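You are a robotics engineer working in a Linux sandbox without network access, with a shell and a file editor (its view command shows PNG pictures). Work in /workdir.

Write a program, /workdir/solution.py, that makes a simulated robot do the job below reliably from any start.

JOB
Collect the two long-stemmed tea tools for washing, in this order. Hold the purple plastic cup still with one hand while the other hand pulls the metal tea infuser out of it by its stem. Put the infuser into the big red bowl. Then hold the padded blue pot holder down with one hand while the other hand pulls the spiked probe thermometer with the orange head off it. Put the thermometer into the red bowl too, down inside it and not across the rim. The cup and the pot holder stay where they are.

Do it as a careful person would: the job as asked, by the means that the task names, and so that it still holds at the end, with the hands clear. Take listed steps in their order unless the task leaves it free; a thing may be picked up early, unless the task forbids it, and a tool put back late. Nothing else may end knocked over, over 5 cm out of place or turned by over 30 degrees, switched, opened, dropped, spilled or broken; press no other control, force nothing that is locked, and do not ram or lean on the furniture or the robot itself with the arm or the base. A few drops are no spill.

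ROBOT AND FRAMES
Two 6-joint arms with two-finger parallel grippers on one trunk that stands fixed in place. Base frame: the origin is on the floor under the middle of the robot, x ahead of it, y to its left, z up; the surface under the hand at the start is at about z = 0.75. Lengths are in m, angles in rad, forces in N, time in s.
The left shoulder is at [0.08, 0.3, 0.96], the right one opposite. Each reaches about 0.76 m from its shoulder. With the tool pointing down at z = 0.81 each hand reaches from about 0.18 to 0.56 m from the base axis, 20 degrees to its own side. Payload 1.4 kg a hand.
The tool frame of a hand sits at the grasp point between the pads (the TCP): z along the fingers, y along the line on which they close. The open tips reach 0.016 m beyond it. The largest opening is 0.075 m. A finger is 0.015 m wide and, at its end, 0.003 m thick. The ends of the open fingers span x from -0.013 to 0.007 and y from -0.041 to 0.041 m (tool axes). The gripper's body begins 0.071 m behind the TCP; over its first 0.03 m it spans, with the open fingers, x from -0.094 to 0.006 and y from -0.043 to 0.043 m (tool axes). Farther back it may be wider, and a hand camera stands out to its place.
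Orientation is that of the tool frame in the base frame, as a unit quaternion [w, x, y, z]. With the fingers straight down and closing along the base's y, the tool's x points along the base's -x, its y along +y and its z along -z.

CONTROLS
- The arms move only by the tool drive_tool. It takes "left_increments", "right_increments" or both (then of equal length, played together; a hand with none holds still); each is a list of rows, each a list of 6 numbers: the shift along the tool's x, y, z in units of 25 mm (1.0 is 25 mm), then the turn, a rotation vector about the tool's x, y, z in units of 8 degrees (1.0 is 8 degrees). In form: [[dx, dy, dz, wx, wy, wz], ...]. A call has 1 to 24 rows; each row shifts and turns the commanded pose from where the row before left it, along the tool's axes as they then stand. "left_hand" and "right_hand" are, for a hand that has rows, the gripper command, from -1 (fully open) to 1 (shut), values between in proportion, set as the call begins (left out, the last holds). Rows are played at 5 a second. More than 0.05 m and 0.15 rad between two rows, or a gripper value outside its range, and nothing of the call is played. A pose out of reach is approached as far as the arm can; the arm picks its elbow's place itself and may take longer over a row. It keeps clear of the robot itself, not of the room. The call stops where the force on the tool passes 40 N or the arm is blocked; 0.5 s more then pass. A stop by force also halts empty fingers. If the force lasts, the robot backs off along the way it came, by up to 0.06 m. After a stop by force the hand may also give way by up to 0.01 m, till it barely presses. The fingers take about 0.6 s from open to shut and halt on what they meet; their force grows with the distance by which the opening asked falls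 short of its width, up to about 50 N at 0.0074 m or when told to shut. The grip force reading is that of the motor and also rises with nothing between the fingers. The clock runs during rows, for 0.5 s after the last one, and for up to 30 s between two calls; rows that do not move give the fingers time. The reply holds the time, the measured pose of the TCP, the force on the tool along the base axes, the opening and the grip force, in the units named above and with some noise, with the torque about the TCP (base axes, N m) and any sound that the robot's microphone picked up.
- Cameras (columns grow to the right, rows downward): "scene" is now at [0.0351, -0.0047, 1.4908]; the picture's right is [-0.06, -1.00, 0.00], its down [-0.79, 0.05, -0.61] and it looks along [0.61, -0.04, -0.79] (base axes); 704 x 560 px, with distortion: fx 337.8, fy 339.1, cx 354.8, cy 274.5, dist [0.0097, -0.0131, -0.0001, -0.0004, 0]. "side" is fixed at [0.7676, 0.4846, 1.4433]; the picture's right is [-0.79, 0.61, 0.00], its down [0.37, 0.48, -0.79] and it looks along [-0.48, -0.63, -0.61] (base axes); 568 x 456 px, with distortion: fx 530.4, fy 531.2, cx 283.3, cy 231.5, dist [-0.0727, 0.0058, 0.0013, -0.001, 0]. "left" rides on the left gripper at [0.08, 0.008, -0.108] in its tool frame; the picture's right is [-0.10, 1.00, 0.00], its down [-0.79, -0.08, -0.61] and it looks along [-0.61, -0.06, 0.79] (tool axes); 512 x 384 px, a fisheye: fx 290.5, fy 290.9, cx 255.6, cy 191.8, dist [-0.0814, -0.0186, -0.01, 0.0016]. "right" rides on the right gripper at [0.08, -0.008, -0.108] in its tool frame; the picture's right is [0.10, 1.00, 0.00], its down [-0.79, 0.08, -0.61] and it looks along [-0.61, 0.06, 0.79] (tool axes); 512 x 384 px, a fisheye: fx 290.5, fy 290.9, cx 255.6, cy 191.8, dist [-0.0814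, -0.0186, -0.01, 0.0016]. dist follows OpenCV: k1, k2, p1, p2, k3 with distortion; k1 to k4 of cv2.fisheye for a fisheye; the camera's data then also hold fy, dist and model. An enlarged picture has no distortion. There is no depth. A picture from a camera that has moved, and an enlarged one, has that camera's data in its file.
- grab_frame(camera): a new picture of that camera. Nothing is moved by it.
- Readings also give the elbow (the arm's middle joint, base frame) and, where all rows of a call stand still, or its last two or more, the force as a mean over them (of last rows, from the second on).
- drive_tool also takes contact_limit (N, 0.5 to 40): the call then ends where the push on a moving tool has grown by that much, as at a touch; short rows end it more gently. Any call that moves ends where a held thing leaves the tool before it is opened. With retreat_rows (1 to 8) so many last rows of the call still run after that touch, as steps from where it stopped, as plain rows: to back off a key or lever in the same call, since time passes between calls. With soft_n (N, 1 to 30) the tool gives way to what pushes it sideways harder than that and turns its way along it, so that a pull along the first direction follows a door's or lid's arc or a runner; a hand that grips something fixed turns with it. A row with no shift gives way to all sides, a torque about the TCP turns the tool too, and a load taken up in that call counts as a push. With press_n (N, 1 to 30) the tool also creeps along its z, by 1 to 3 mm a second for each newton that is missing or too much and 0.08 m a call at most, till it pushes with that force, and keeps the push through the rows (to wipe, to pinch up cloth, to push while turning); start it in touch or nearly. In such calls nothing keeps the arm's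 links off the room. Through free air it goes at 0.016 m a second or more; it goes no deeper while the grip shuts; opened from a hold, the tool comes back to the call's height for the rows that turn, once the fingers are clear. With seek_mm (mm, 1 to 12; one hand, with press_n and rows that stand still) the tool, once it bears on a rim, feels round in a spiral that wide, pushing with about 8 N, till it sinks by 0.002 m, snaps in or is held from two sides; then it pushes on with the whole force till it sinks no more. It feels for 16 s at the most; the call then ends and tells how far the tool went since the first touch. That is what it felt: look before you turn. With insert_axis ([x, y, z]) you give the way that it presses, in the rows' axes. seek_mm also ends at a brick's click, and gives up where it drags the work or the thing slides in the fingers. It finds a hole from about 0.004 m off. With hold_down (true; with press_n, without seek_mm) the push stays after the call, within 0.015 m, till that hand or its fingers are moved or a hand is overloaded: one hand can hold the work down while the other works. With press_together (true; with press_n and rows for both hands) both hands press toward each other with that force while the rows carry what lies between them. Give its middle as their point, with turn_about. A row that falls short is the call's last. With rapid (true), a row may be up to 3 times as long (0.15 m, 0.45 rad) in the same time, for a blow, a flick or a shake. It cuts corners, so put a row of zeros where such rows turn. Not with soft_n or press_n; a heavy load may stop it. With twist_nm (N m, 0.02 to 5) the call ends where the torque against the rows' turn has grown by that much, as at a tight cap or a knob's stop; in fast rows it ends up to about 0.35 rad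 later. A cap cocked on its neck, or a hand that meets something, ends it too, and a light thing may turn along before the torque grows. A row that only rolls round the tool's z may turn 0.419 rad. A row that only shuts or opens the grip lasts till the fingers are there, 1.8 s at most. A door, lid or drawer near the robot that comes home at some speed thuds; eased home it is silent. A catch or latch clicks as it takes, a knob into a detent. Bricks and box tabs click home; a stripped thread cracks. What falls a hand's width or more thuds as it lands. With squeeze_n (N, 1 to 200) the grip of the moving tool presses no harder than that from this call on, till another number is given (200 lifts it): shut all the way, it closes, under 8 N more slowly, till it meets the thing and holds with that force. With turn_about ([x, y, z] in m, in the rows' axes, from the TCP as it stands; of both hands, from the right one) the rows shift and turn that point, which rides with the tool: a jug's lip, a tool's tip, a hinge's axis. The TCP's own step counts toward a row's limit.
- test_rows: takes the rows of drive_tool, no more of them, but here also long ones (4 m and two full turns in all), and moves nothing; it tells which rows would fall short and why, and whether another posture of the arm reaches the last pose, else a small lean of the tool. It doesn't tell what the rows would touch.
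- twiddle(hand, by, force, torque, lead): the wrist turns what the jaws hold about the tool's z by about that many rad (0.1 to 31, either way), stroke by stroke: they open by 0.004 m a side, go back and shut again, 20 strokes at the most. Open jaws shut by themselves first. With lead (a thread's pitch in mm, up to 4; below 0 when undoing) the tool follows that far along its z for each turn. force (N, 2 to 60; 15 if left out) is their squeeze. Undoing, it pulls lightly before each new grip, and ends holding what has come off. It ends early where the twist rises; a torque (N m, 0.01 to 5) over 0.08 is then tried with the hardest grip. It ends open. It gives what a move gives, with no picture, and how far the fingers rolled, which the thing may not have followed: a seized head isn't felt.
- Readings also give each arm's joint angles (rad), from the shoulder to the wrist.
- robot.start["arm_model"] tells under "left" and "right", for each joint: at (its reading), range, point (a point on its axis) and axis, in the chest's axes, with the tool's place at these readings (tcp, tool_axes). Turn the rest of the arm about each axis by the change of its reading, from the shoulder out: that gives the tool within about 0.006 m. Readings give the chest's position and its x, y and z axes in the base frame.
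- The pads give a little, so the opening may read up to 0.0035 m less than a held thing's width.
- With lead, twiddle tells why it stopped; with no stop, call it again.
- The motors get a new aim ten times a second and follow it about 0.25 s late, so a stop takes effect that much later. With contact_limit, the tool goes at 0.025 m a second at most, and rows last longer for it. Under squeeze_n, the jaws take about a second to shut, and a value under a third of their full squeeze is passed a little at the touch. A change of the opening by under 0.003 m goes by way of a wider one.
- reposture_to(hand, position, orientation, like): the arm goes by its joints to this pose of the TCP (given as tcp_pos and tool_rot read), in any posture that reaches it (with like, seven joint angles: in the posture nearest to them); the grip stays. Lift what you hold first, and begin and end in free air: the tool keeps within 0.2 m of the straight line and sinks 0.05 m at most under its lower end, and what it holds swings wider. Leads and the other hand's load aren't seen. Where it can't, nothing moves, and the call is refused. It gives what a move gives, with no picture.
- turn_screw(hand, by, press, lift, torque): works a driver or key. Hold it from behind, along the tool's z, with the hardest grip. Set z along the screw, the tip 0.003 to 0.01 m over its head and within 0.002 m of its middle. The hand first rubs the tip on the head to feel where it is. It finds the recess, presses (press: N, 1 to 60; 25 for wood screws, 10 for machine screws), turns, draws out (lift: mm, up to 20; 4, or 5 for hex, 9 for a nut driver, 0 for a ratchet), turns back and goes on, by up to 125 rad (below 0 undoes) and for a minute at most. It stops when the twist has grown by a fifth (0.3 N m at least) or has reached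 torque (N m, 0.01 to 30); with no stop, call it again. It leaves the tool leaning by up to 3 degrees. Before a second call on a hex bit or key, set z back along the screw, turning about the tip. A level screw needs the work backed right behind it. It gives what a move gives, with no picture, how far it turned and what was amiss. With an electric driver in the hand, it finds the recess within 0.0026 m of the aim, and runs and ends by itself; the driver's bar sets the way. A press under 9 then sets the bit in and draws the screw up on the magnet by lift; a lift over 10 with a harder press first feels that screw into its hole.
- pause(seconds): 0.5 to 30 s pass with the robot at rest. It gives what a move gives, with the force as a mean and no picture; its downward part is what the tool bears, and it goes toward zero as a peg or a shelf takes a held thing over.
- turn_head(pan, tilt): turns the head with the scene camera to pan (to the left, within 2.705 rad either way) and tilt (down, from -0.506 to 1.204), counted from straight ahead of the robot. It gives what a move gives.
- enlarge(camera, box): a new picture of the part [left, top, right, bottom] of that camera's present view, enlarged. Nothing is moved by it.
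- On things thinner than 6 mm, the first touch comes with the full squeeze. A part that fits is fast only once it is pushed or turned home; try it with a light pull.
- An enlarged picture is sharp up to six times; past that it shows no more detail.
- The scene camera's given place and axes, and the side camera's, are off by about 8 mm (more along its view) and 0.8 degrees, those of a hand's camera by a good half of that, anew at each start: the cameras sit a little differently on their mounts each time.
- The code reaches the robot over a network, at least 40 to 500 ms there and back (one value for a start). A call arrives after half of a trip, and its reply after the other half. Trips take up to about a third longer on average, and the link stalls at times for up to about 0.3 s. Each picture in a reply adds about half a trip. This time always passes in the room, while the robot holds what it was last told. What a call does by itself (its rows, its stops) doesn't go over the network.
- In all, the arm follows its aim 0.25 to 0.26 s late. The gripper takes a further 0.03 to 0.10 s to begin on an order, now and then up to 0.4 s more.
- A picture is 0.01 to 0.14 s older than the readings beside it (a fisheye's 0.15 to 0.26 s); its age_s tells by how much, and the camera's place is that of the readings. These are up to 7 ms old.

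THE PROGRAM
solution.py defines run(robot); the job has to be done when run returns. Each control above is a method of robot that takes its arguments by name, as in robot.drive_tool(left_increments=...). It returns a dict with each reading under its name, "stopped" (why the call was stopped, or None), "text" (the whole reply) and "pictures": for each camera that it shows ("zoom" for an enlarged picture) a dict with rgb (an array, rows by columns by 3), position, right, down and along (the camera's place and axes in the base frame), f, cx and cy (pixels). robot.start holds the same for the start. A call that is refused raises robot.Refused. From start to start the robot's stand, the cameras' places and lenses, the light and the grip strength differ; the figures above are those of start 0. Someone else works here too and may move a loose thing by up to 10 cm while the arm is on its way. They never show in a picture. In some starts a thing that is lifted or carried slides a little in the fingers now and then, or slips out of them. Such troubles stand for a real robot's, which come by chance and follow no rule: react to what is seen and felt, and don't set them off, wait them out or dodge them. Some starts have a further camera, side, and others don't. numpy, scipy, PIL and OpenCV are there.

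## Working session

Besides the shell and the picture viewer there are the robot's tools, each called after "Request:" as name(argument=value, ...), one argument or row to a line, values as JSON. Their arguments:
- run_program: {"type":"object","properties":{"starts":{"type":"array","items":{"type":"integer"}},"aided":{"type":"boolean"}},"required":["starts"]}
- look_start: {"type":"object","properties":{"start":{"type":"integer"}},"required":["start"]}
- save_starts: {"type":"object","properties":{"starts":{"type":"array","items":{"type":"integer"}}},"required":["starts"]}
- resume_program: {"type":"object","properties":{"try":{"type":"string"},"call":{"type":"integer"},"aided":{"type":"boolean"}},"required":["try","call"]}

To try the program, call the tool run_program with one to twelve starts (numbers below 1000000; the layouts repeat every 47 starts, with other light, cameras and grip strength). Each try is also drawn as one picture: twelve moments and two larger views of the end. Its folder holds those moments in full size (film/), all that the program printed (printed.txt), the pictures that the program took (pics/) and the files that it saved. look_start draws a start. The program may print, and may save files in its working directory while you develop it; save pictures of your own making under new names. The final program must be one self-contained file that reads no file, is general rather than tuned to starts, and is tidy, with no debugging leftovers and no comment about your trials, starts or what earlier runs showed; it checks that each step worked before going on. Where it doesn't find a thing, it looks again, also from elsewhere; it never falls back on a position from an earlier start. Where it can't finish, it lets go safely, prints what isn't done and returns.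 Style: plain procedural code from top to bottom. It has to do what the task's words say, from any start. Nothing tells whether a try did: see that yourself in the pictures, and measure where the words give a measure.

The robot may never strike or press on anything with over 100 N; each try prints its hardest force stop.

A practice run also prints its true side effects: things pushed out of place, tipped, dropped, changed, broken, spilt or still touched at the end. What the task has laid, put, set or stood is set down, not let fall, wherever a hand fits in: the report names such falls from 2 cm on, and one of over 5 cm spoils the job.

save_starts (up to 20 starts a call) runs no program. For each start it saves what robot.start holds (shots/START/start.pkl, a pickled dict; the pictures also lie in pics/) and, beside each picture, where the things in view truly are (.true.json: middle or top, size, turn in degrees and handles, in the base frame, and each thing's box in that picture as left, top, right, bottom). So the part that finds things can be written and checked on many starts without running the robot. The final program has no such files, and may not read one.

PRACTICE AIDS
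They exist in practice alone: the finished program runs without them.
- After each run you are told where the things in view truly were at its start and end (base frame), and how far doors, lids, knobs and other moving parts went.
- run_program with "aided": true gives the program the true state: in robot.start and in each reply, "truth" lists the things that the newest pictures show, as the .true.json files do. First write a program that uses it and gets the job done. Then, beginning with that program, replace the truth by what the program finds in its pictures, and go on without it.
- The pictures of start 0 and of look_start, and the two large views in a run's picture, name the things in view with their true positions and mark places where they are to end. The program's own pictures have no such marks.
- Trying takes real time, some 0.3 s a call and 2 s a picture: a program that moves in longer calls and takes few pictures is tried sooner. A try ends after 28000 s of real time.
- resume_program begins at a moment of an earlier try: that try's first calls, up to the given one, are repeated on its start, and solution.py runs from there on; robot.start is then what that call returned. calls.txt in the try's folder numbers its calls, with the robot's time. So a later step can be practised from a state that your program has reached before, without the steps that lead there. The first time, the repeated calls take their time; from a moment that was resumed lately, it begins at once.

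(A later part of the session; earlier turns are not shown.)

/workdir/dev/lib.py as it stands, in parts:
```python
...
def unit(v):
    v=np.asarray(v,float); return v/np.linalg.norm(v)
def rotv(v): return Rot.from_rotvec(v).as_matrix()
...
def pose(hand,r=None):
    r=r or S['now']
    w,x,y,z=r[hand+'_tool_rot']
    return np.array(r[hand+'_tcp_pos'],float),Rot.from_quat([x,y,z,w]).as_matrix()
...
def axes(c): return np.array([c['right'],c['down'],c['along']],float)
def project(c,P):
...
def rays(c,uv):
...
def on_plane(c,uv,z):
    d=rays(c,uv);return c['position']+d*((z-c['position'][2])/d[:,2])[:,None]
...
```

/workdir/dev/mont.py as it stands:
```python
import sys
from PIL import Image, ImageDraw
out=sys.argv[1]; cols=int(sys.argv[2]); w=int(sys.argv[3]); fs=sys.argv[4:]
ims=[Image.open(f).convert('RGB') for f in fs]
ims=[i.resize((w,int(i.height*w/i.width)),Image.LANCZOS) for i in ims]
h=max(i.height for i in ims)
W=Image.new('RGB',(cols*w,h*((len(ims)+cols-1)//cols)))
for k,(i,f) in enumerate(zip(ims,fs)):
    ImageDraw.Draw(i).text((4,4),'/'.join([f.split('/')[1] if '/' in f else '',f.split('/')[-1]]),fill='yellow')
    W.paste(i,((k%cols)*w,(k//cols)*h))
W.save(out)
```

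```bash
cd /workdir; cat > dev/e2.py <<'E'
import pickle,sys
sys.path.insert(0,'dev')
from lib import *
out=pickle.load(open('runs/003_start0/grip.pkl','rb'))
ims=[]
for k,(z,p,R) in enumerate(out):
    im=(255*(z['rgb']/255.)**0.6).astype(np.uint8)
    ax=0 if k<2 else 1
    for a in np.arange(-0.12,0.121,0.02):
        for b in np.arange(-0.3,0.041,0.02):
            u,v=project(z,p+a*R[:,ax]+b*R[:,2])[0]
            cv2.circle(im,(int(u),int(v)),2,(255,255,0) if abs(a)>1e-6 and abs(b)>1e-6 else (255,0,0),-1)
    ims.append(im)
W=np.vstack([np.hstack([ims[0],ims[1]]),np.hstack([ims[2],ims[4]])]) if all(i.shape==ims[0].shape for i in ims) else None
from PIL import Image
for k in range(6): Image.fromarray(ims[k]).save(f'dev/g{k}.png')
E
python3 dev/e2.py; python3 dev/mont.py dev/m.png 2 800 dev/g0.png dev/g1.png dev/g2.png dev/g4.png
```

```text
(no output)
```

View /workdir/dev/m.png

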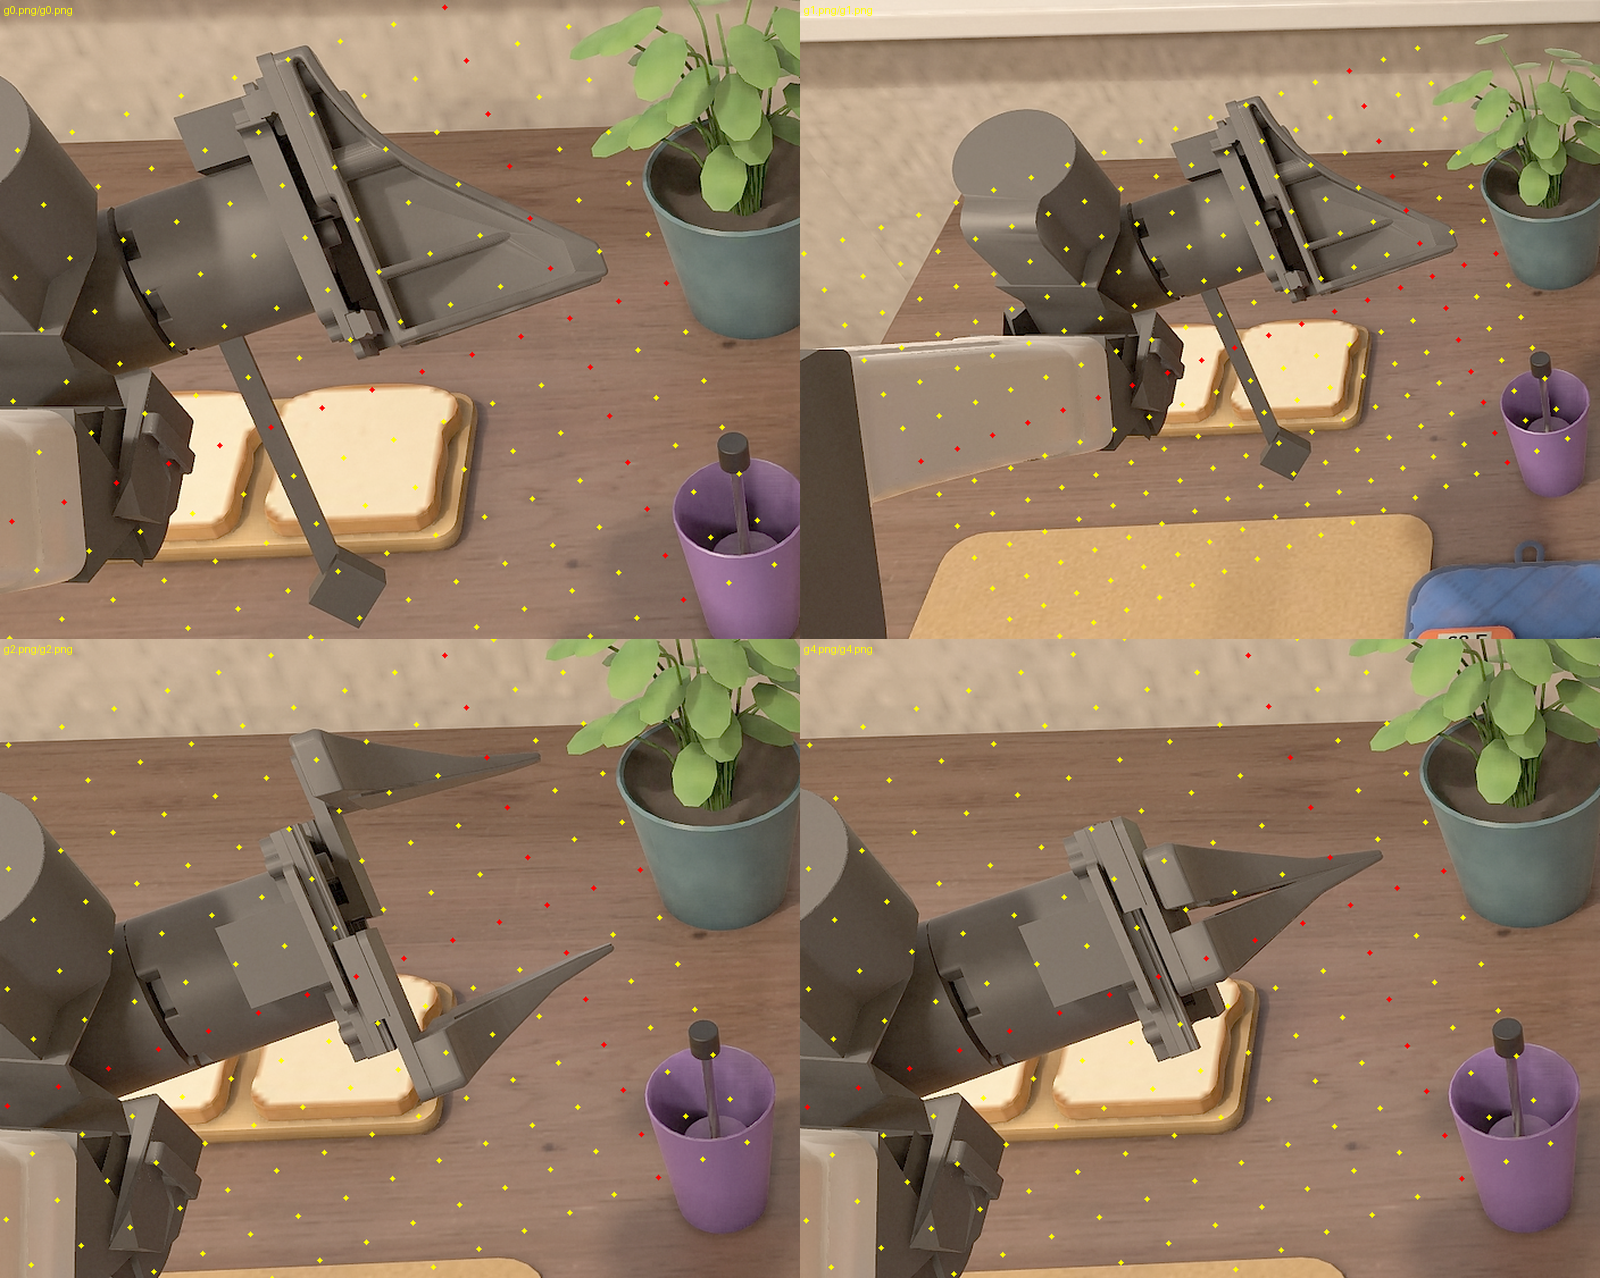

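```bash
cd /workdir; python3 - <<'E'
import pickle,numpy as np,sys
sys.path.insert(0,'dev')
from lib import *
from PIL import Image,ImageDraw
W=Image.new('RGB',(4*512,3*384))
for i in range(12):
    s=1+i//2;h=['left','right'][i%2]
    d=pickle.load(open(f'shots/{s}/start.pkl','rb'))
    c=d['pictures'][h];p,R=pose(h,d)
    print(s,h,np.round(R.T@(c['position']-p),4),np.round(axes(c)@R,3).tolist(),c['f'],c['cx'],c['cy'],c['rgb'].shape)
    im=Image.fromarray(c['rgb']);D=ImageDraw.Draw(im)
    for y in (-0.0375,0.0375):
        for x in (-0.01,0.004):
            u,v=project(c,p+R@[x,y,0.016])[0];D.ellipse([u-2,v-2,u+2,v+2],fill='lime')
    W.paste(im,((i%4)*512,(i//4)*384))
W.save('dev/m.png')
E
```

```text
1 left [ 0.08    0.0082 -0.1077] [[-0.098, 0.995, 0.001], [-0.788, -0.077, -0.611], [-0.608, -0.06, 0.792]] 290.5 255.6 191.8 (384, 512, 3)
1 right [ 0.0798 -0.0081 -0.1078] [[0.097, 0.995, -0.002], [-0.788, 0.076, -0.611], [-0.608, 0.061, 0.792]] 290.5 255.6 191.8 (384, 512, 3)
2 left [ 0.08    0.0073 -0.1079] [[-0.097, 0.995, -0.001], [-0.787, -0.077, -0.613], [-0.61, -0.059, 0.79]] 290.5 255.6 191.8 (384, 512, 3)
2 right [ 0.0799 -0.0074 -0.1078] [[0.097, 0.995, 0.001], [-0.788, 0.077, -0.611], [-0.608, 0.058, 0.792]] 290.5 255.6 191.8 (384, 512, 3)
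3 left [ 0.0798  0.0077 -0.1077] [[-0.096, 0.995, 0.002], [-0.788, -0.075, -0.611], [-0.608, -0.06, 0.791]] 290.5 255.6 191.8 (384, 512, 3)
3 right [ 0.0798 -0.0073 -0.1074] [[0.097, 0.995, 0.002], [-0.787, 0.079, -0.611], [-0.609, 0.058, 0.791]] 290.5 255.6 191.8 (384, 512, 3)
4 left [ 0.0799  0.0078 -0.1079] [[-0.097, 0.995, 0.001], [-0.786, -0.076, -0.614], [-0.611, -0.06, 0.79]] 290.5 255.6 191.8 (384, 512, 3)
4 right [ 0.08   -0.0075 -0.1076] [[0.1, 0.995, 0.0], [-0.787, 0.079, -0.612], [-0.609, 0.061, 0.791]] 290.5 255.6 191.8 (384, 512, 3)
5 left [ 0.0799  0.0076 -0.1076] [[-0.097, 0.995, -0.001], [-0.787, -0.077, -0.613], [-0.61, -0.059, 0.79]] 290.5 255.6 191.8 (384, 512, 3)
5 right [ 0.0793 -0.008  -0.1076] [[0.098, 0.995, -0.003], [-0.788, 0.076, -0.611], [-0.608, 0.062, 0.791]] 290.5 255.6 191.8 (384, 512, 3)
6 left [ 0.0797  0.0074 -0.1076] [[-0.099, 0.995, -0.001], [-0.788, -0.079, -0.611], [-0.608, -0.059, 0.791]] 290.5 255.6 191.8 (384, 512, 3)
6 right [ 0.0799 -0.0081 -0.1075] [[0.096, 0.995, -0.001], [-0.787, 0.075, -0.612], [-0.609, 0.06, 0.791]] 290.5 255.6 191.8 (384, 512, 3)
```

View /workdir/dev/m.png

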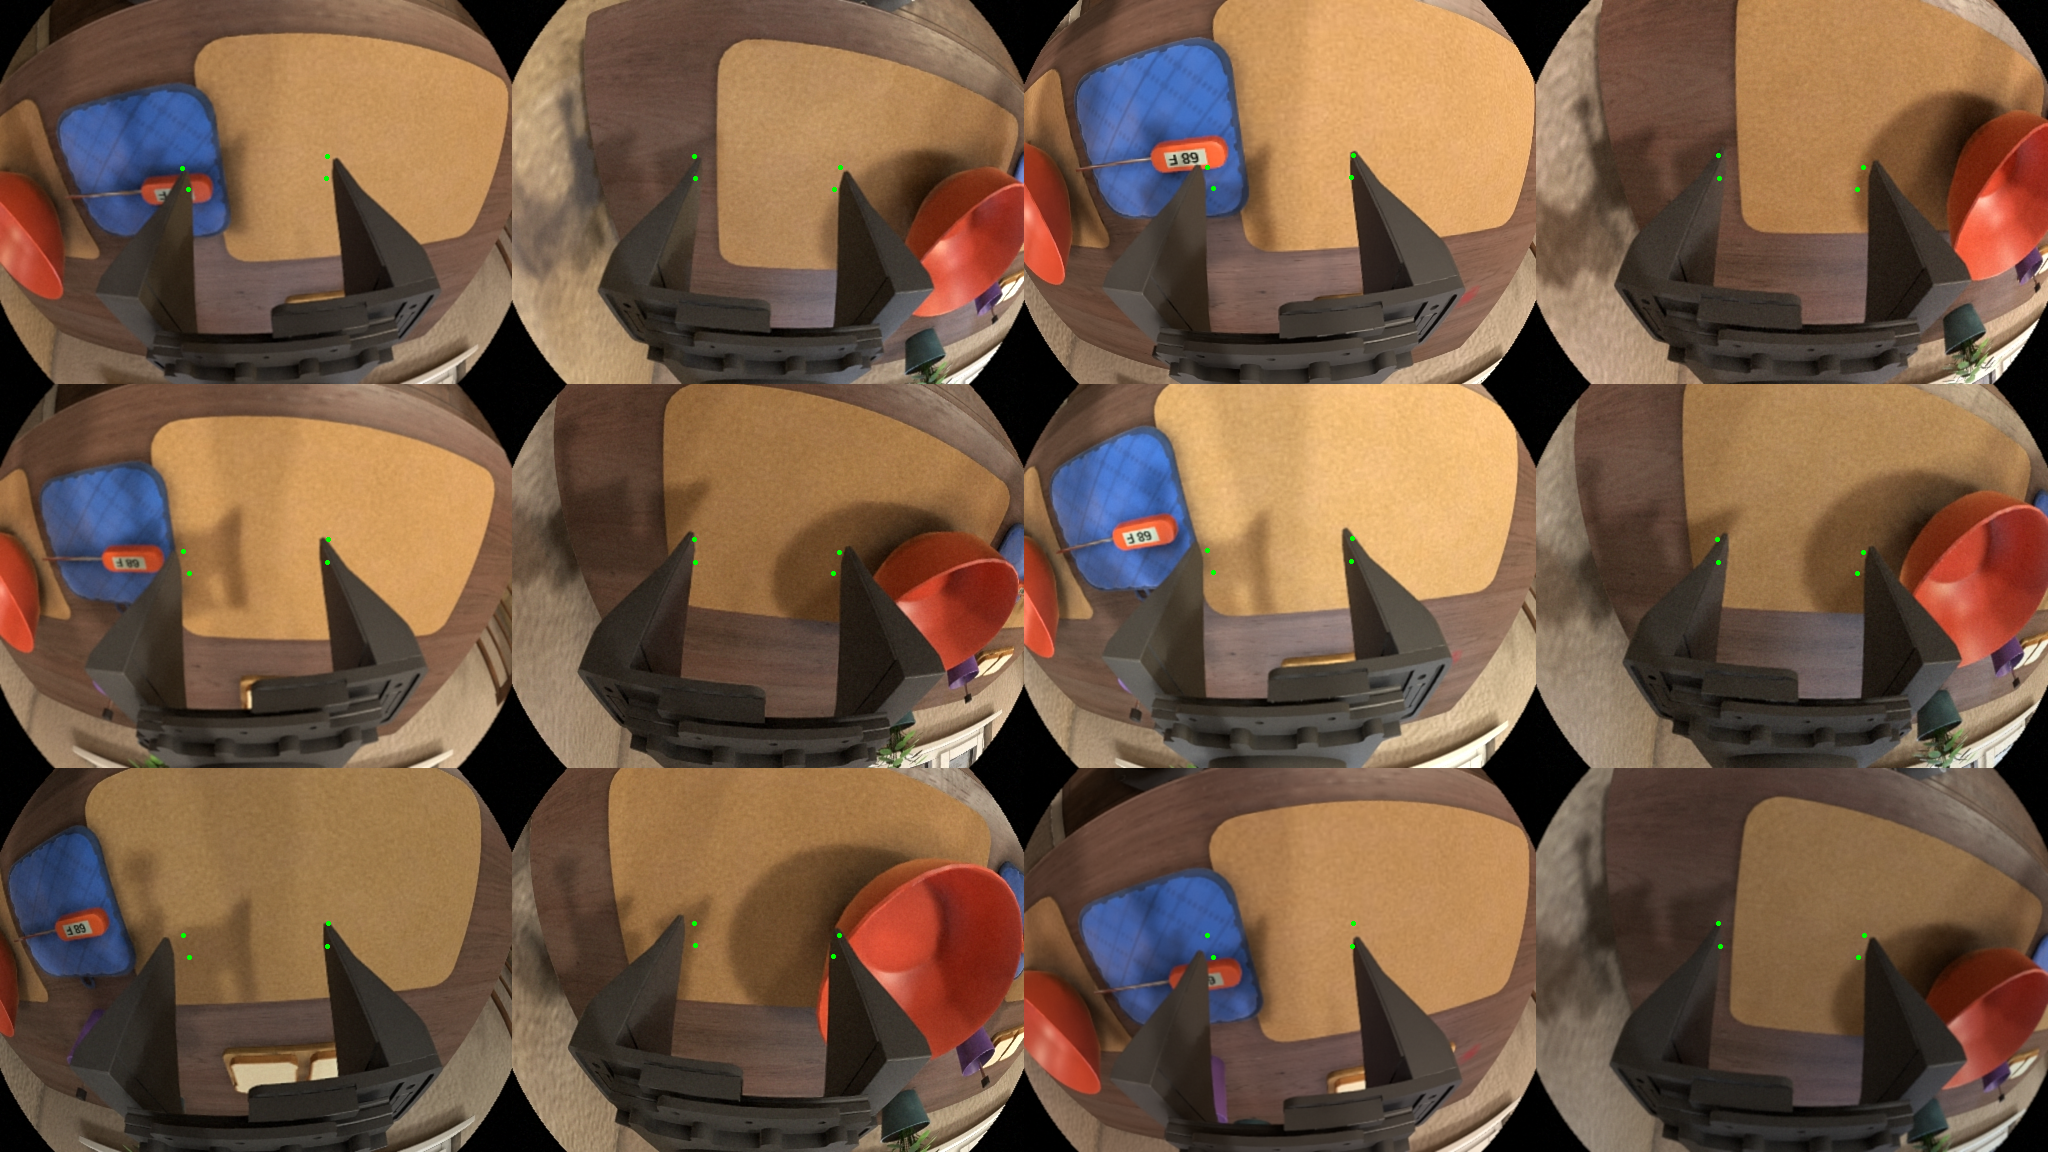

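```bash
cd /workdir; python3 - <<'E'
import pickle,numpy as np,sys
sys.path.insert(0,'dev')
from lib import *
from PIL import Image,ImageDraw
d=pickle.load(open(f'shots/0/start.pkl','rb'))
c=d['pictures']['left']
im=Image.fromarray((255*(c['rgb']/255.)**0.7).astype(np.uint8)).crop((70,140,470,384)).resize((1600,976),Image.BICUBIC)
D=ImageDraw.Draw(im)
for u in range(80,470,20):
    for v in range(140,384,20):
        x,y=(u-70+.5)*4,(v-140+.5)*4
        D.ellipse([x-1.5,y-1.5,x+1.5,y+1.5],fill='lime')
        if u%40==0 and v%40==0:D.text((x+3,y),f'{u},{v}',fill='cyan')
im.save('dev/m.png')
E
```

```text
(no output)
```

View /workdir/dev/m.png

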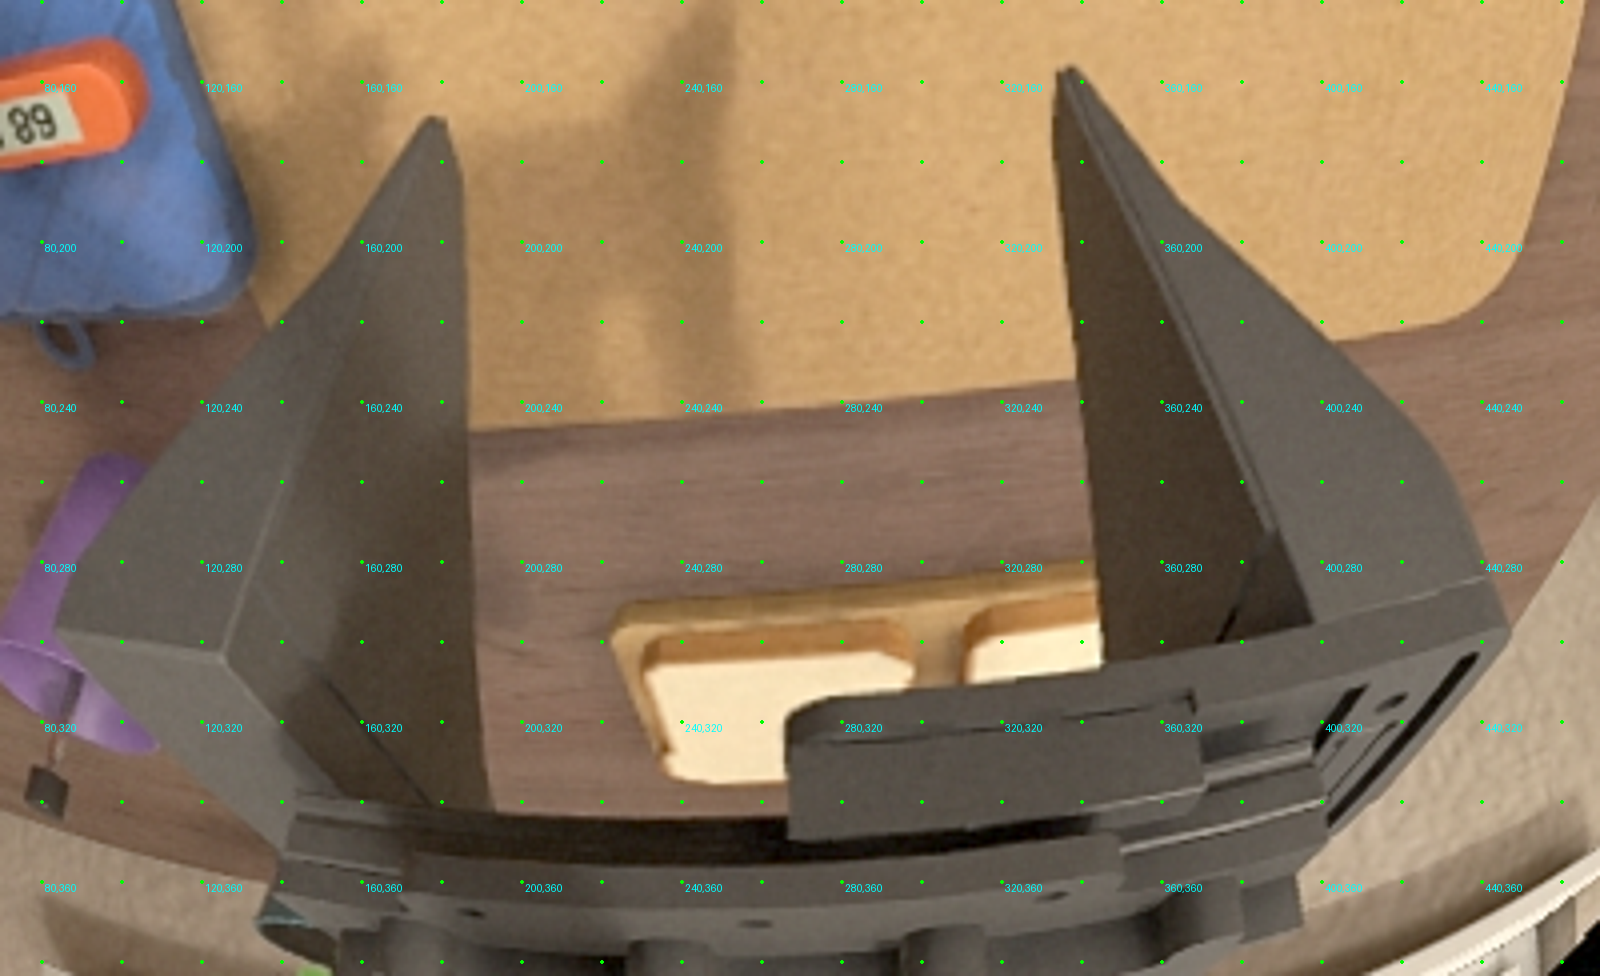

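```bash
cd /workdir; cat > dev/handeye.py <<'E'
import pickle,sys,time
sys.path.insert(0,'dev')
from lib import *
from scipy.ndimage import map_coordinates
from scipy.optimize import minimize
from PIL import Image,ImageDraw
def toolcam(d,h):
    c=dict(d['pictures'][h]);p,R=pose(h,d)
    c['position']=R.T@(c['position']-p)
    for k in('right','down','along'):c[k]=R.T@c[k]
    return c
d=pickle.load(open('shots/0/start.pkl','rb'));c=toolcam(d,'left')
pp=np.array([(337,156.3),(364.5,190.3),(427,249.5),(332.8,177),(345,304.5)]);pm=np.array([(178.3,168.8),(153.3,203.3),(90.8,276.5),(185,184.5),(189.5,310)])
def res(v):
    c2=dict(c,position=c['position']+v[:3]);P=v[3:].reshape(5,3)
    return np.r_[(project(c2,P)-pp).ravel(),(project(c2,P*[1,-1,1])-pm).ravel(),(P[0]-[0.002,0.039,0.016])*3000,(P[1:3,0]-0.005)*3000,(P[3:,1]-[0.0375,0.039])*3000]
v=least_squares(res,np.r_[0,0,0,0.002,0.039,0.016,0.005,0.045,-0.01,0.005,0.06,-0.05,-0.01,0.0375,0.012,-0.05,0.039,-0.03]).x
print(np.round(v[:3],4),np.round(v[3:].reshape(5,3),4),np.round(res(v),1))
V=v[3:].reshape(5,3)
def samples(V):
    segs=[(0,1,12),(1,2,16),(0,3,5),(3,4,18)]
    A=[];T=[]
    for s in(1,-1):
        for a,b,n in segs:
            t=(np.arange(n)+.5)/n
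            A.append((V[a]+t[:,None]*(V[b]-V[a]))*[1,s,1]);T.append(np.tile(unit(V[b]-V[a])*[1,s,1],(n,1)))
    return np.vstack(A),np.vstack(T)
def prep(c):
    g=cv2.GaussianBlur(np.log(c['rgb'].astype(np.float32)+12),(0,0),1.2)
    g=np.dstack([g.mean(2),3*(g[...,0]-g[...,1]),2*(g[...,1]-g[...,2])])
    return cv2.Sobel(g,cv2.CV_32F,1,0,scale=1/8),cv2.Sobel(g,cv2.CV_32F,0,1,scale=1/8)
def score(c,G,V,shifts):
    A,T=samples(V)
    t=project(c,A+0.001*T)-project(c,A);t/=np.linalg.norm(t,axis=1)[:,None]
    uv=project(c,(A[None]-shifts[:,None]).reshape(-1,3)).reshape(len(shifts),-1,2).astype(np.float32)
    gx,gy=[cv2.remap(g,uv[...,0],uv[...,1],cv2.INTER_LINEAR) for g in G]
    return np.sqrt(np.linalg.norm(gx*t[:,1,None]-gy*t[:,0,None],axis=2)).mean(1)
def search(c,G,V):
    best=np.zeros(3)
    for step,n in((0.0012,11),(0.0003,6)):
        g=np.arange(-n,n+1)*step
        sh=best+np.stack(np.meshgrid(g,g,g),-1).reshape(-1,3)
        s=score(c,G,V,sh);best=sh[s.argmax()]
    return best,s.max()
data=[]
for s in range(20):
    d=pickle.load(open(f'shots/{s}/start.pkl','rb'))
    for h in('left','right'):
        c=toolcam(d,h);data.append((c,prep(c)))
for it in range(3):
    t0=time.time();out=[search(c,G,V) for c,G in data];sh=np.array([o[0] for o in out])
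    print('mean',sh.mean(0),'sd',sh.std(0),'max',abs(sh).max(0),'score',np.round(sorted(o[1] for o in out),2)[[0,1,2,20,39]],time.time()-t0)
    if it==2:break
    V0=V.copy()
    f=lambda x:-np.mean([score(c,G,V0+x.reshape(5,3)*1e-3,s[None])[0] for (c,G),s in zip(data,sh)])+0.0003*x@x
    V=V0+minimize(f,np.zeros(15),method='BFGS',options=dict(eps=0.1,maxiter=15)).x.reshape(5,3)*1e-3
    print(np.round(V,4).tolist())
W=Image.new('RGB',(5*400,8*200))
for i,((c,G),s) in enumerate(zip(data,sh)):
    im=Image.fromarray(c['rgb']);D=ImageDraw.Draw(im)
    for u,v in project(c,samples(V)[0]-s):D.point((round(u),round(v)),fill='lime')
    W.paste(im.crop((56,120,456,320)),((i%5)*400,(i//5)*200))
W.save('dev/m.png')
E
python3 dev/handeye.py
```

```text
[-0.0057 -0.0009  0.0066] [[ 0.002   0.039   0.016 ]
 [ 0.0049  0.0429 -0.0146]
 [ 0.0051  0.0579 -0.0514]
 [-0.0087  0.0375  0.0155]
 [-0.0514  0.039  -0.033 ]] [-0.8 -0.4 -1.5 -1.6  2.7  2.8 -0.4 -2.1 -0.  -1.8 -0.8  0.4 -1.4  1.7
  2.7 -3.2  0.   2.2  0.1  1.9 -0.1  0.   0.  -0.2  0.3  0.  -0.1]
mean [-4.875e-03 -7.500e-06  2.325e-04] sd [0.00418806 0.00318162 0.00471272] max [0.0141 0.006  0.009 ] score [0.38 0.38 0.39 0.45 0.52] 9.903979301452637
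[[0.0023, 0.0392, 0.0161], [0.0048, 0.043, -0.0146], [0.005, 0.0579, -0.0514], [-0.0087, 0.0372, 0.0155], [-0.0513, 0.0392, -0.033]]
mean [-4.875e-03 -7.500e-06  1.950e-04] sd [0.0042004  0.00318445 0.00469121] max [0.0141 0.006  0.009 ] score [0.38 0.38 0.39 0.45 0.52] 10.526280403137207
[[0.0023, 0.0392, 0.0161], [0.0048, 0.043, -0.0146], [0.0049, 0.0579, -0.0514], [-0.0087, 0.0372, 0.0155], [-0.0513, 0.0392, -0.033]]
mean [-4.89e-03 -7.50e-06  2.10e-04] sd [0.00420011 0.00318445 0.0046588 ] max [0.0141 0.006  0.009 ] score [0.38 0.38 0.39 0.45 0.52] 10.640552520751953
```

View /workdir/dev/m.png

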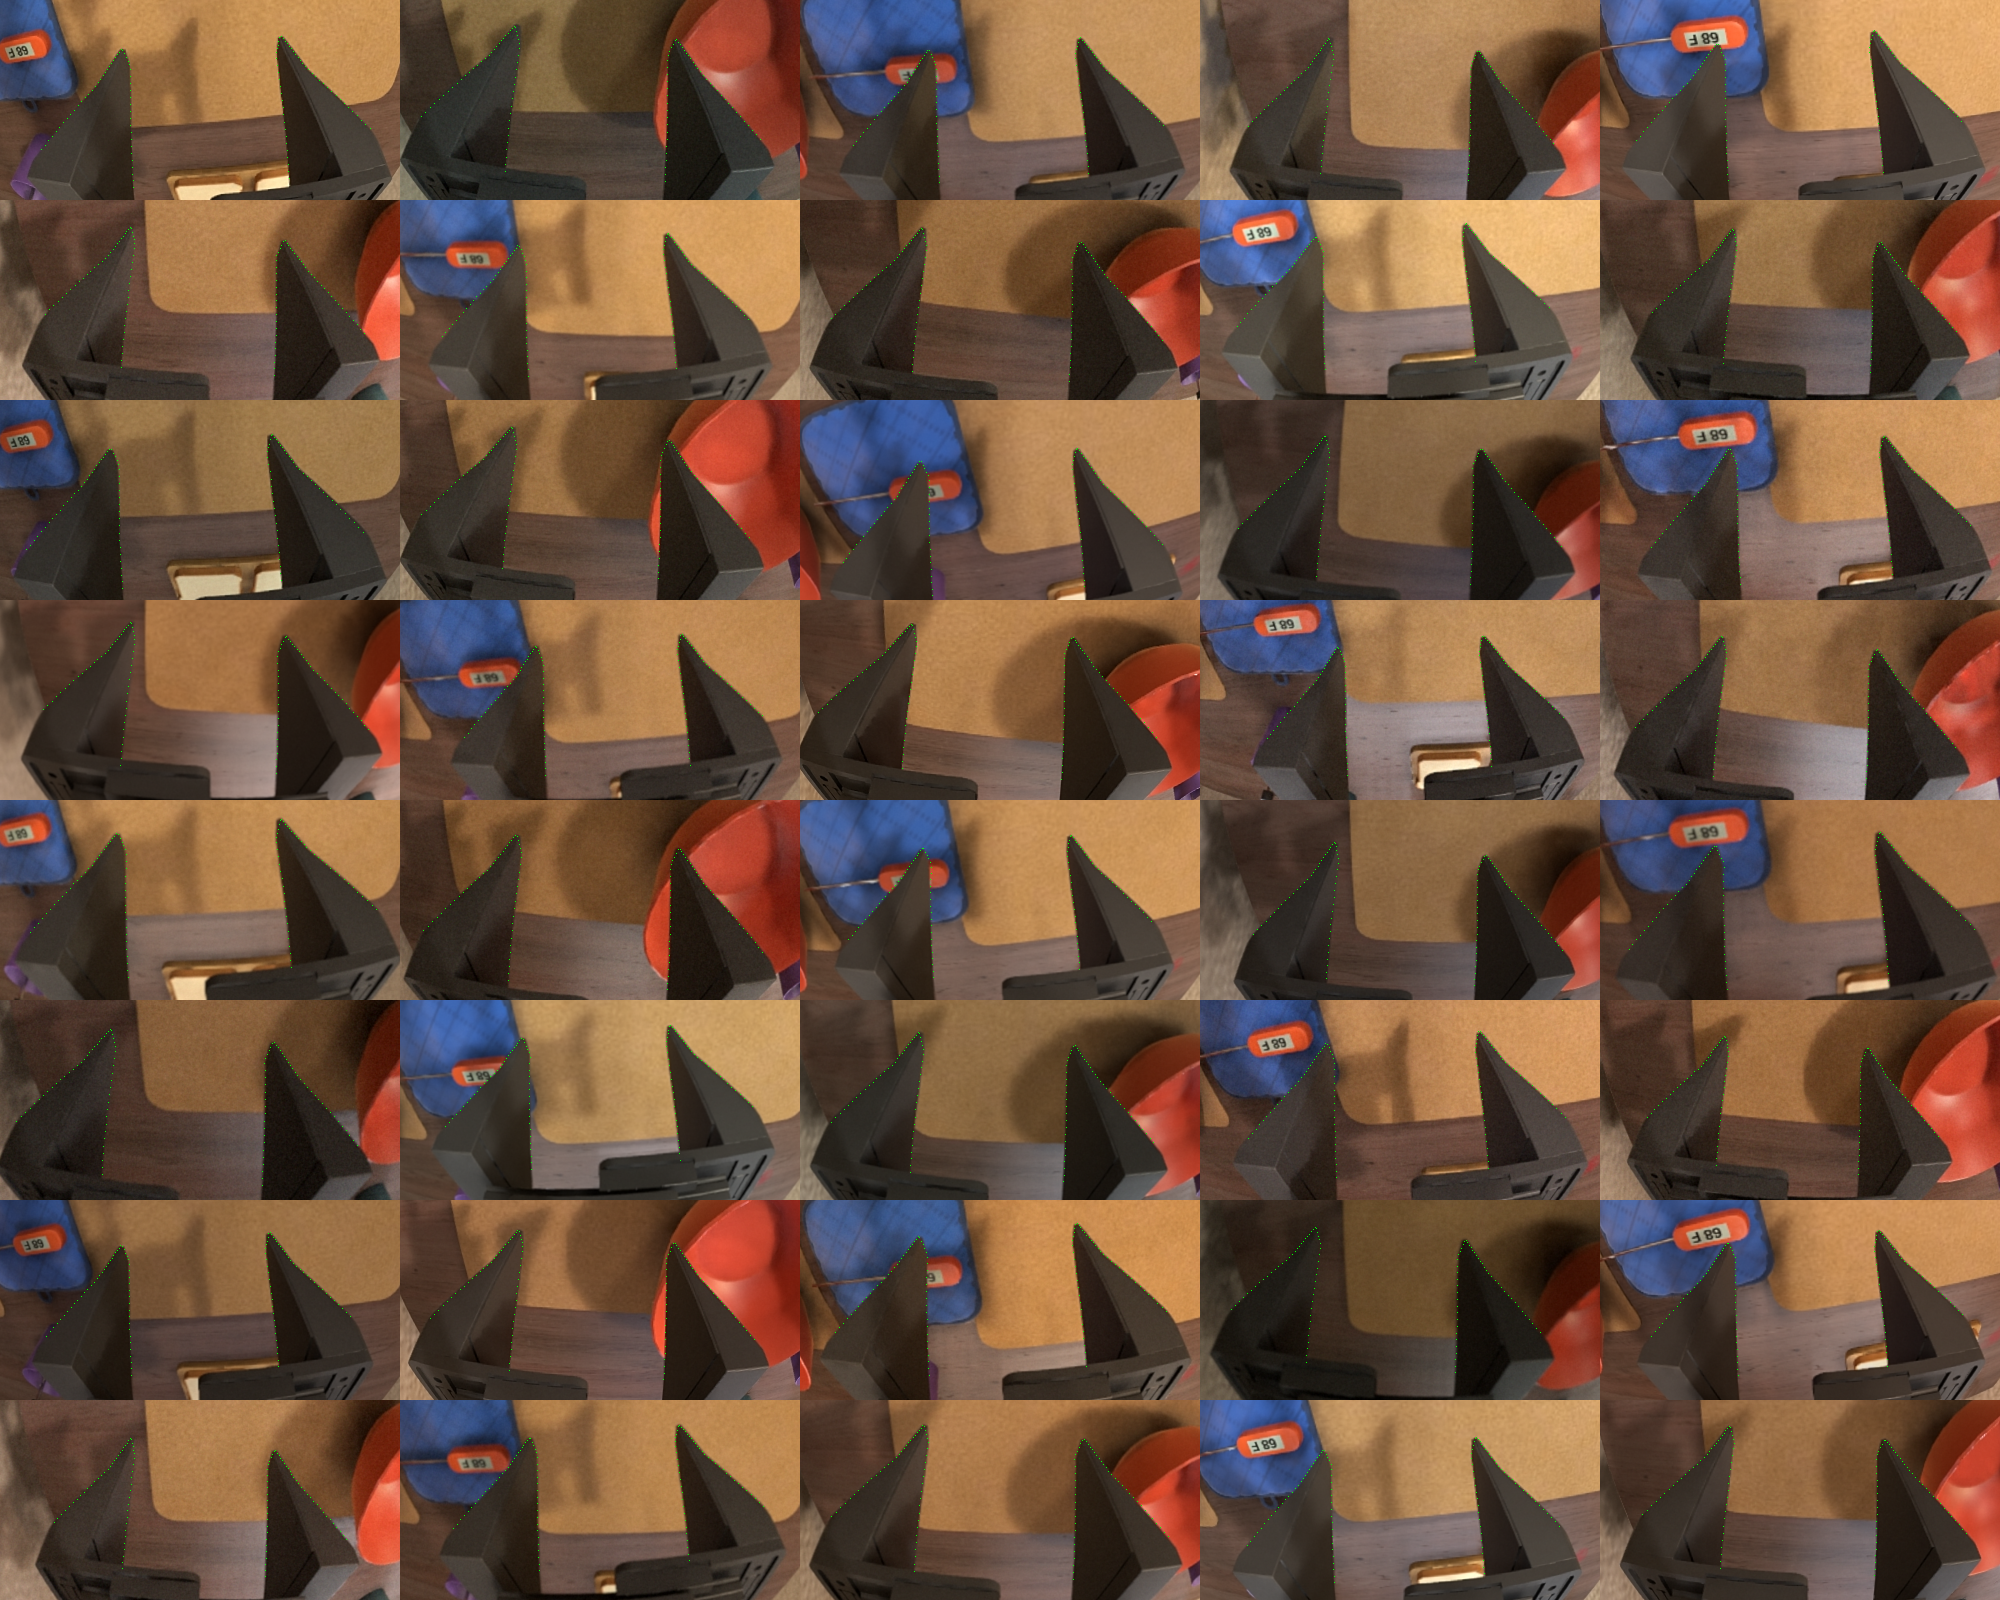

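```bash
cd /workdir; cat > dev/col.py <<'E'
import pickle,sys,json
sys.path.insert(0,'dev')
from lib import *
def T(s):
    return {x['name']:x for x in json.load(open(f'shots/{s}/pics/000_scene.true.json'))['things'] if 'centre' in x}
for s in range(20):
    d=pickle.load(open(f'shots/{s}/start.pkl','rb'));t=T(s);c=d['pictures']['scene']
    hsv=cv2.cvtColor(cv2.GaussianBlur(c['rgb'],(0,0),0.8).astype(np.float32)/255,cv2.COLOR_RGB2HSV)
    def at(name,fx,fy):
        l,tp,r,b=t[name]['box'];h=hsv[int(tp+fy*(b-tp)),int(l+fx*(r-l))];return '%3d %.2f %.2f'%tuple(h)
    l,tp,r,b=t['probe thermometer']['box'];P=hsv[tp:b,l:(l+r)//2].reshape(-1,3);P=P[(P[:,0]<40)&(P[:,1]>0.5)];h=np.median(P[P[:,1]>=np.median(P[:,1])],0)
    print(s,'cup',at('purple plastic cup',.5,.75),'| bowl',at('popcorn bowl',.5,.3),at('popcorn bowl',.5,.93),'| pad',at('pot holder',.5,.8),'| head %3d %.2f %.2f'%tuple(h),'| cork',at('cork placemat',.5,.8),'| table',at('purple plastic cup',1.8,.1))
E
python3 dev/col.py
```

```text
0 cup 305 0.40 0.32 | bowl   9 0.76 0.74  11 0.73 0.64 | pad 220 0.52 0.35 | head  12 0.77 0.60 | cork  27 0.64 0.57 | table  18 0.49 0.30
1 cup 293 0.37 0.31 | bowl   9 0.71 0.68  12 0.64 0.64 | pad 220 0.61 0.56 | head  11 0.68 0.56 | cork  31 0.57 0.54 | table  11 0.18 0.36
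2 cup 296 0.38 0.37 | bowl  10 0.73 0.94  10 0.70 0.80 | pad 219 0.58 0.69 | head  12 0.70 0.80 | cork  30 0.56 0.71 | table  14 0.32 0.45
3 cup 294 0.39 0.43 | bowl  10 0.78 0.84  13 0.74 0.71 | pad 218 0.56 0.67 | head  12 0.72 0.73 | cork  31 0.56 0.90 | table  17 0.42 0.42
4 cup 292 0.39 0.40 | bowl   9 0.78 0.79   7 0.66 0.60 | pad 219 0.63 0.66 | head  11 0.63 0.82 | cork  31 0.48 0.85 | table 355 0.12 0.45
5 cup 293 0.37 0.41 | bowl  10 0.72 0.81  11 0.68 0.71 | pad 218 0.59 0.47 | head  13 0.72 0.69 | cork  32 0.57 0.80 | table  21 0.33 0.41
6 cup 298 0.40 0.32 | bowl   9 0.77 0.84   9 0.69 0.74 | pad 221 0.59 0.64 | head   9 0.67 0.66 | cork  23 0.55 0.47 | table  11 0.36 0.40
7 cup 294 0.41 0.31 | bowl   9 0.76 0.78   9 0.47 0.71 | pad 221 0.58 0.65 | head  11 0.63 0.73 | cork  30 0.54 0.79 | table   8 0.20 0.53
8 cup 290 0.40 0.38 | bowl  10 0.80 0.69  11 0.65 0.57 | pad 220 0.60 0.63 | head  11 0.69 0.58 | cork  32 0.55 0.76 | table  13 0.20 0.43
9 cup 289 0.44 0.25 | bowl   8 0.80 0.56   7 0.65 0.60 | pad 220 0.62 0.57 | head  10 0.58 0.78 | cork  31 0.52 0.68 | table 354 0.08 0.51
10 cup 292 0.39 0.31 | bowl  10 0.78 0.69  10 0.77 0.66 | pad 218 0.58 0.42 | head  12 0.67 0.63 | cork  32 0.56 0.68 | table  22 0.23 0.45
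11 cup 283 0.44 0.28 | bowl   9 0.74 0.71   9 0.67 0.62 | pad 220 0.62 0.53 | head  10 0.65 0.52 | cork  31 0.56 0.55 | table  15 0.23 0.39
12 cup 306 0.45 0.25 | bowl   8 0.79 0.71   6 0.67 0.66 | pad 224 0.55 0.55 | head  10 0.66 0.70 | cork  27 0.57 0.74 | table  12 0.29 0.44
13 cup 271 0.44 0.38 | bowl   9 0.76 0.60  12 0.67 0.58 | pad 219 0.65 0.64 | head  10 0.63 0.45 | cork  34 0.48 0.65 | table 340 0.06 0.40
14 cup 288 0.42 0.29 | bowl   9 0.78 0.73   9 0.81 0.61 | pad 221 0.59 0.40 | head  12 0.71 0.78 | cork  30 0.54 0.73 | table  15 0.45 0.33
15 cup 282 0.42 0.39 | bowl   9 0.72 0.71  10 0.62 0.64 | pad 220 0.67 0.44 | head  11 0.70 0.61 | cork  32 0.50 0.72 | table   0 0.13 0.35
16 cup 294 0.38 0.32 | bowl  10 0.76 0.71  11 0.62 0.73 | pad 217 0.61 0.51 | head  10 0.63 0.54 | cork  33 0.55 0.77 | table  25 0.16 0.52
17 cup 295 0.41 0.38 | bowl  10 0.75 0.94   7 0.67 0.79 | pad 220 0.59 0.76 | head  10 0.60 0.84 | cork  31 0.50 0.93 | table  11 0.20 0.58
18 cup 289 0.39 0.40 | bowl  10 0.80 0.64  12 0.67 0.54 | pad 219 0.60 0.60 | head  11 0.70 0.55 | cork  30 0.59 0.58 | table   3 0.18 0.39
19 cup 293 0.41 0.33 | bowl   9 0.78 0.71   9 0.69 0.62 | pad 221 0.62 0.61 | head   9 0.62 0.74 | cork  29 0.52 0.59 | table 338 0.10 0.44
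```

```bash
cd /workdir; cat >> dev/lib.py <<'E'
def chroma(c):
    g=np.log(cv2.GaussianBlur(c['rgb'].astype(np.float32),(0,0),0.9)+6)
    return g[...,0]-g[...,1],g[...,2]-g[...,1]
def colour_mask(c,name):
    a,b=chroma(c)
    m={'purple':(a>0.1)&(b>0.2),'red':a>0.65,'blue':(a<-0.1)&(b>0.22)}[name]
    return cv2.morphologyEx(m.astype(np.uint8),cv2.MORPH_OPEN,np.ones((3,3),np.uint8))
def lathe(profile,n=36):
    t=np.arange(n)*2*np.pi/n
    return np.vstack([np.column_stack([r*np.cos(t),r*np.sin(t),np.full(n,z)]) for r,z in profile])
def stadium(lx,ly,r,zs):
    t=(np.arange(32)+0.5)*2*np.pi/32
    x=np.sign(np.cos(t))*(lx/2-r)+r*np.cos(t);y=np.sign(np.sin(t))*(ly/2-r)+r*np.sin(t)
    return np.vstack([np.column_stack([x,y,np.full(32,z)]) for z in zs])
def outside(dirs,pts):
    w=unit(dirs.mean(0));e=unit(np.cross(w,[0.3,0.5,0.8]));B=np.array([e,np.cross(w,e)])
    q=(pts@B.T)/np.maximum(pts@w,1e-3)[:,None]
    h=pts[cv2.convexHull(q.astype(np.float32),returnPoints=False)[:,0]]
    n=np.cross(h,np.roll(h,-1,0));n/=np.linalg.norm(n,axis=1)[:,None]+1e-15
    n*=-np.sign(n@pts.mean(0))[:,None]
    return (dirs@n.T).max(1)
E
cat > dev/shape.py <<'E'
import pickle,sys,json
sys.path.insert(0,'dev')
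from lib import *
from PIL import Image
def load(f):
    c=json.load(open(f+'.json'));c={k:(np.array(v) if isinstance(v,list) else v) for k,v in c.items()};c['rgb']=np.array(Image.open(f+'.png').convert('RGB'));return c
def contour(c,name,pick=None):
    m=colour_mask(c,name);cs,_=cv2.findContours(m,cv2.RETR_EXTERNAL,cv2.CHAIN_APPROX_NONE)
    cs=sorted(cs,key=cv2.contourArea)[::-1];return cs[pick or 0][:,0].astype(float)
if __name__=='__main__':
  R='runs/002_start0/pics/'
  for f in('001_zoom','002_zoom'):
    c=load(R+f);uv=contour(c,'purple')[::3];D=rays(c,uv)
    def res(v):
        P=lathe([(v[3],0),(0.036,0.095)])+v[:3]
        return outside(D,P-c['position'])*c['f']
    o=least_squares(res,[0.61,0.05,0.75,0.026],loss='cauchy',x_scale=0.001);print(f,o.x.round(4),np.median(abs(o.fun)))
  c=load(R+'003_zoom')
  uv=contour(c,'blue')[::3];D=rays(c,uv)
  def res(v): return outside(D,stadium(v[3],v[4],v[5],[0.004,0.009])@rotv([0,0,v[2]]).T+[v[0],v[1],0.75]-c['position'])*c['f']
  o=least_squares(res,[0.42,0.07,0,0.18,0.18,0.03],loss='cauchy',x_scale=0.001);print('pad',o.x.round(4),np.median(abs(o.fun)))
  for k in(0,1):
    uv=contour(c,'red',k)[::2];D=rays(c,uv)
    if abs(uv[:,0].mean()-420)>80:continue
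    def res(v): return outside(D,np.vstack([stadium(v[3],v[4],v[5],[0.003,0.013]),stadium(v[3]-.005,v[4]-.005,v[5]-.0025,[0,0.016])])@rotv([0,0,v[2]]).T+[v[0],v[1],0.762]-c['position'])*c['f']
    o=least_squares(res,[0.43,0.115,0,0.028,0.075,0.013],loss='cauchy',x_scale=0.001);print('head',o.x.round(4),np.median(abs(o.fun)))
  s=704/600
  print('tip',on_plane(c,[[163*s,75*s]],0.77),'lcd',on_plane(c,np.array([[348,231],[404,290],[380,307],[322,248]])*s,0.778))
  c=load(R+'005_zoom');uv=contour(c,'red');H,W=c['rgb'].shape[:2];uv=uv[(uv[:,0]<W*.87)&((uv[:,1]<H*.9)|(uv[:,0]<W*.6))][::3];D=rays(c,uv)
  zs=[0,0.02,0.04,0.06,0.08]
  def res(v): return np.r_[outside(D,lathe(list(zip(v[3:],zs))+[(0.11,0.101)])+v[:3]-c['position'])*c['f'],np.diff(np.r_[v[3:],0.11],3)*300]
  o=least_squares(res,[0.45,-0.15,0.754,0.05,0.07,0.085,0.095,0.103],loss='cauchy',x_scale=0.001);print('bowl',o.x.round(4),np.median(abs(o.fun)))
  P=on_plane(c,np.array([[215,330],[250,293],[320,277],[380,288],[410,310]])*s,o.x[2]+0.006);print(np.linalg.norm(P[:,:2]-o.x[:2],axis=1))
  c=load(R+'001_zoom');k=np.array([0.61,0.05,0.885]);dist=np.linalg.norm(k-c['position'])
  print('mm/px',dist/c['f']*s*1000)
E
python3 dev/shape.py
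```

```text
001_zoom [0.621  0.0547 0.7652 0.0261] 1.0088519474191884
002_zoom [0.602  0.0309 0.7422 0.0266] 0.9996929470542875
pad [ 0.4135  0.057  -0.0291  0.175   0.177   0.0299] 5.057825258798135
head [0.4265 0.1151 0.0012 0.023  0.0746 0.0018] 8.281694282502977
tip [[ 0.41625186 -0.03235195  0.77      ]] lcd [[0.40733513 0.1260193  0.778     ]
 [0.40878454 0.17153957 0.778     ]
 [0.42551351 0.1715136  0.778     ]
 [0.42554986 0.1258352  0.778     ]]
bowl [ 0.4426 -0.1679  0.7488  0.0531  0.0468  0.0493  0.0607  0.0809] 3.0944183364824767
[0.05341783 0.01577911 0.04559651 0.0874538  0.1120577 ]
mm/px 0.35975698778384646
```

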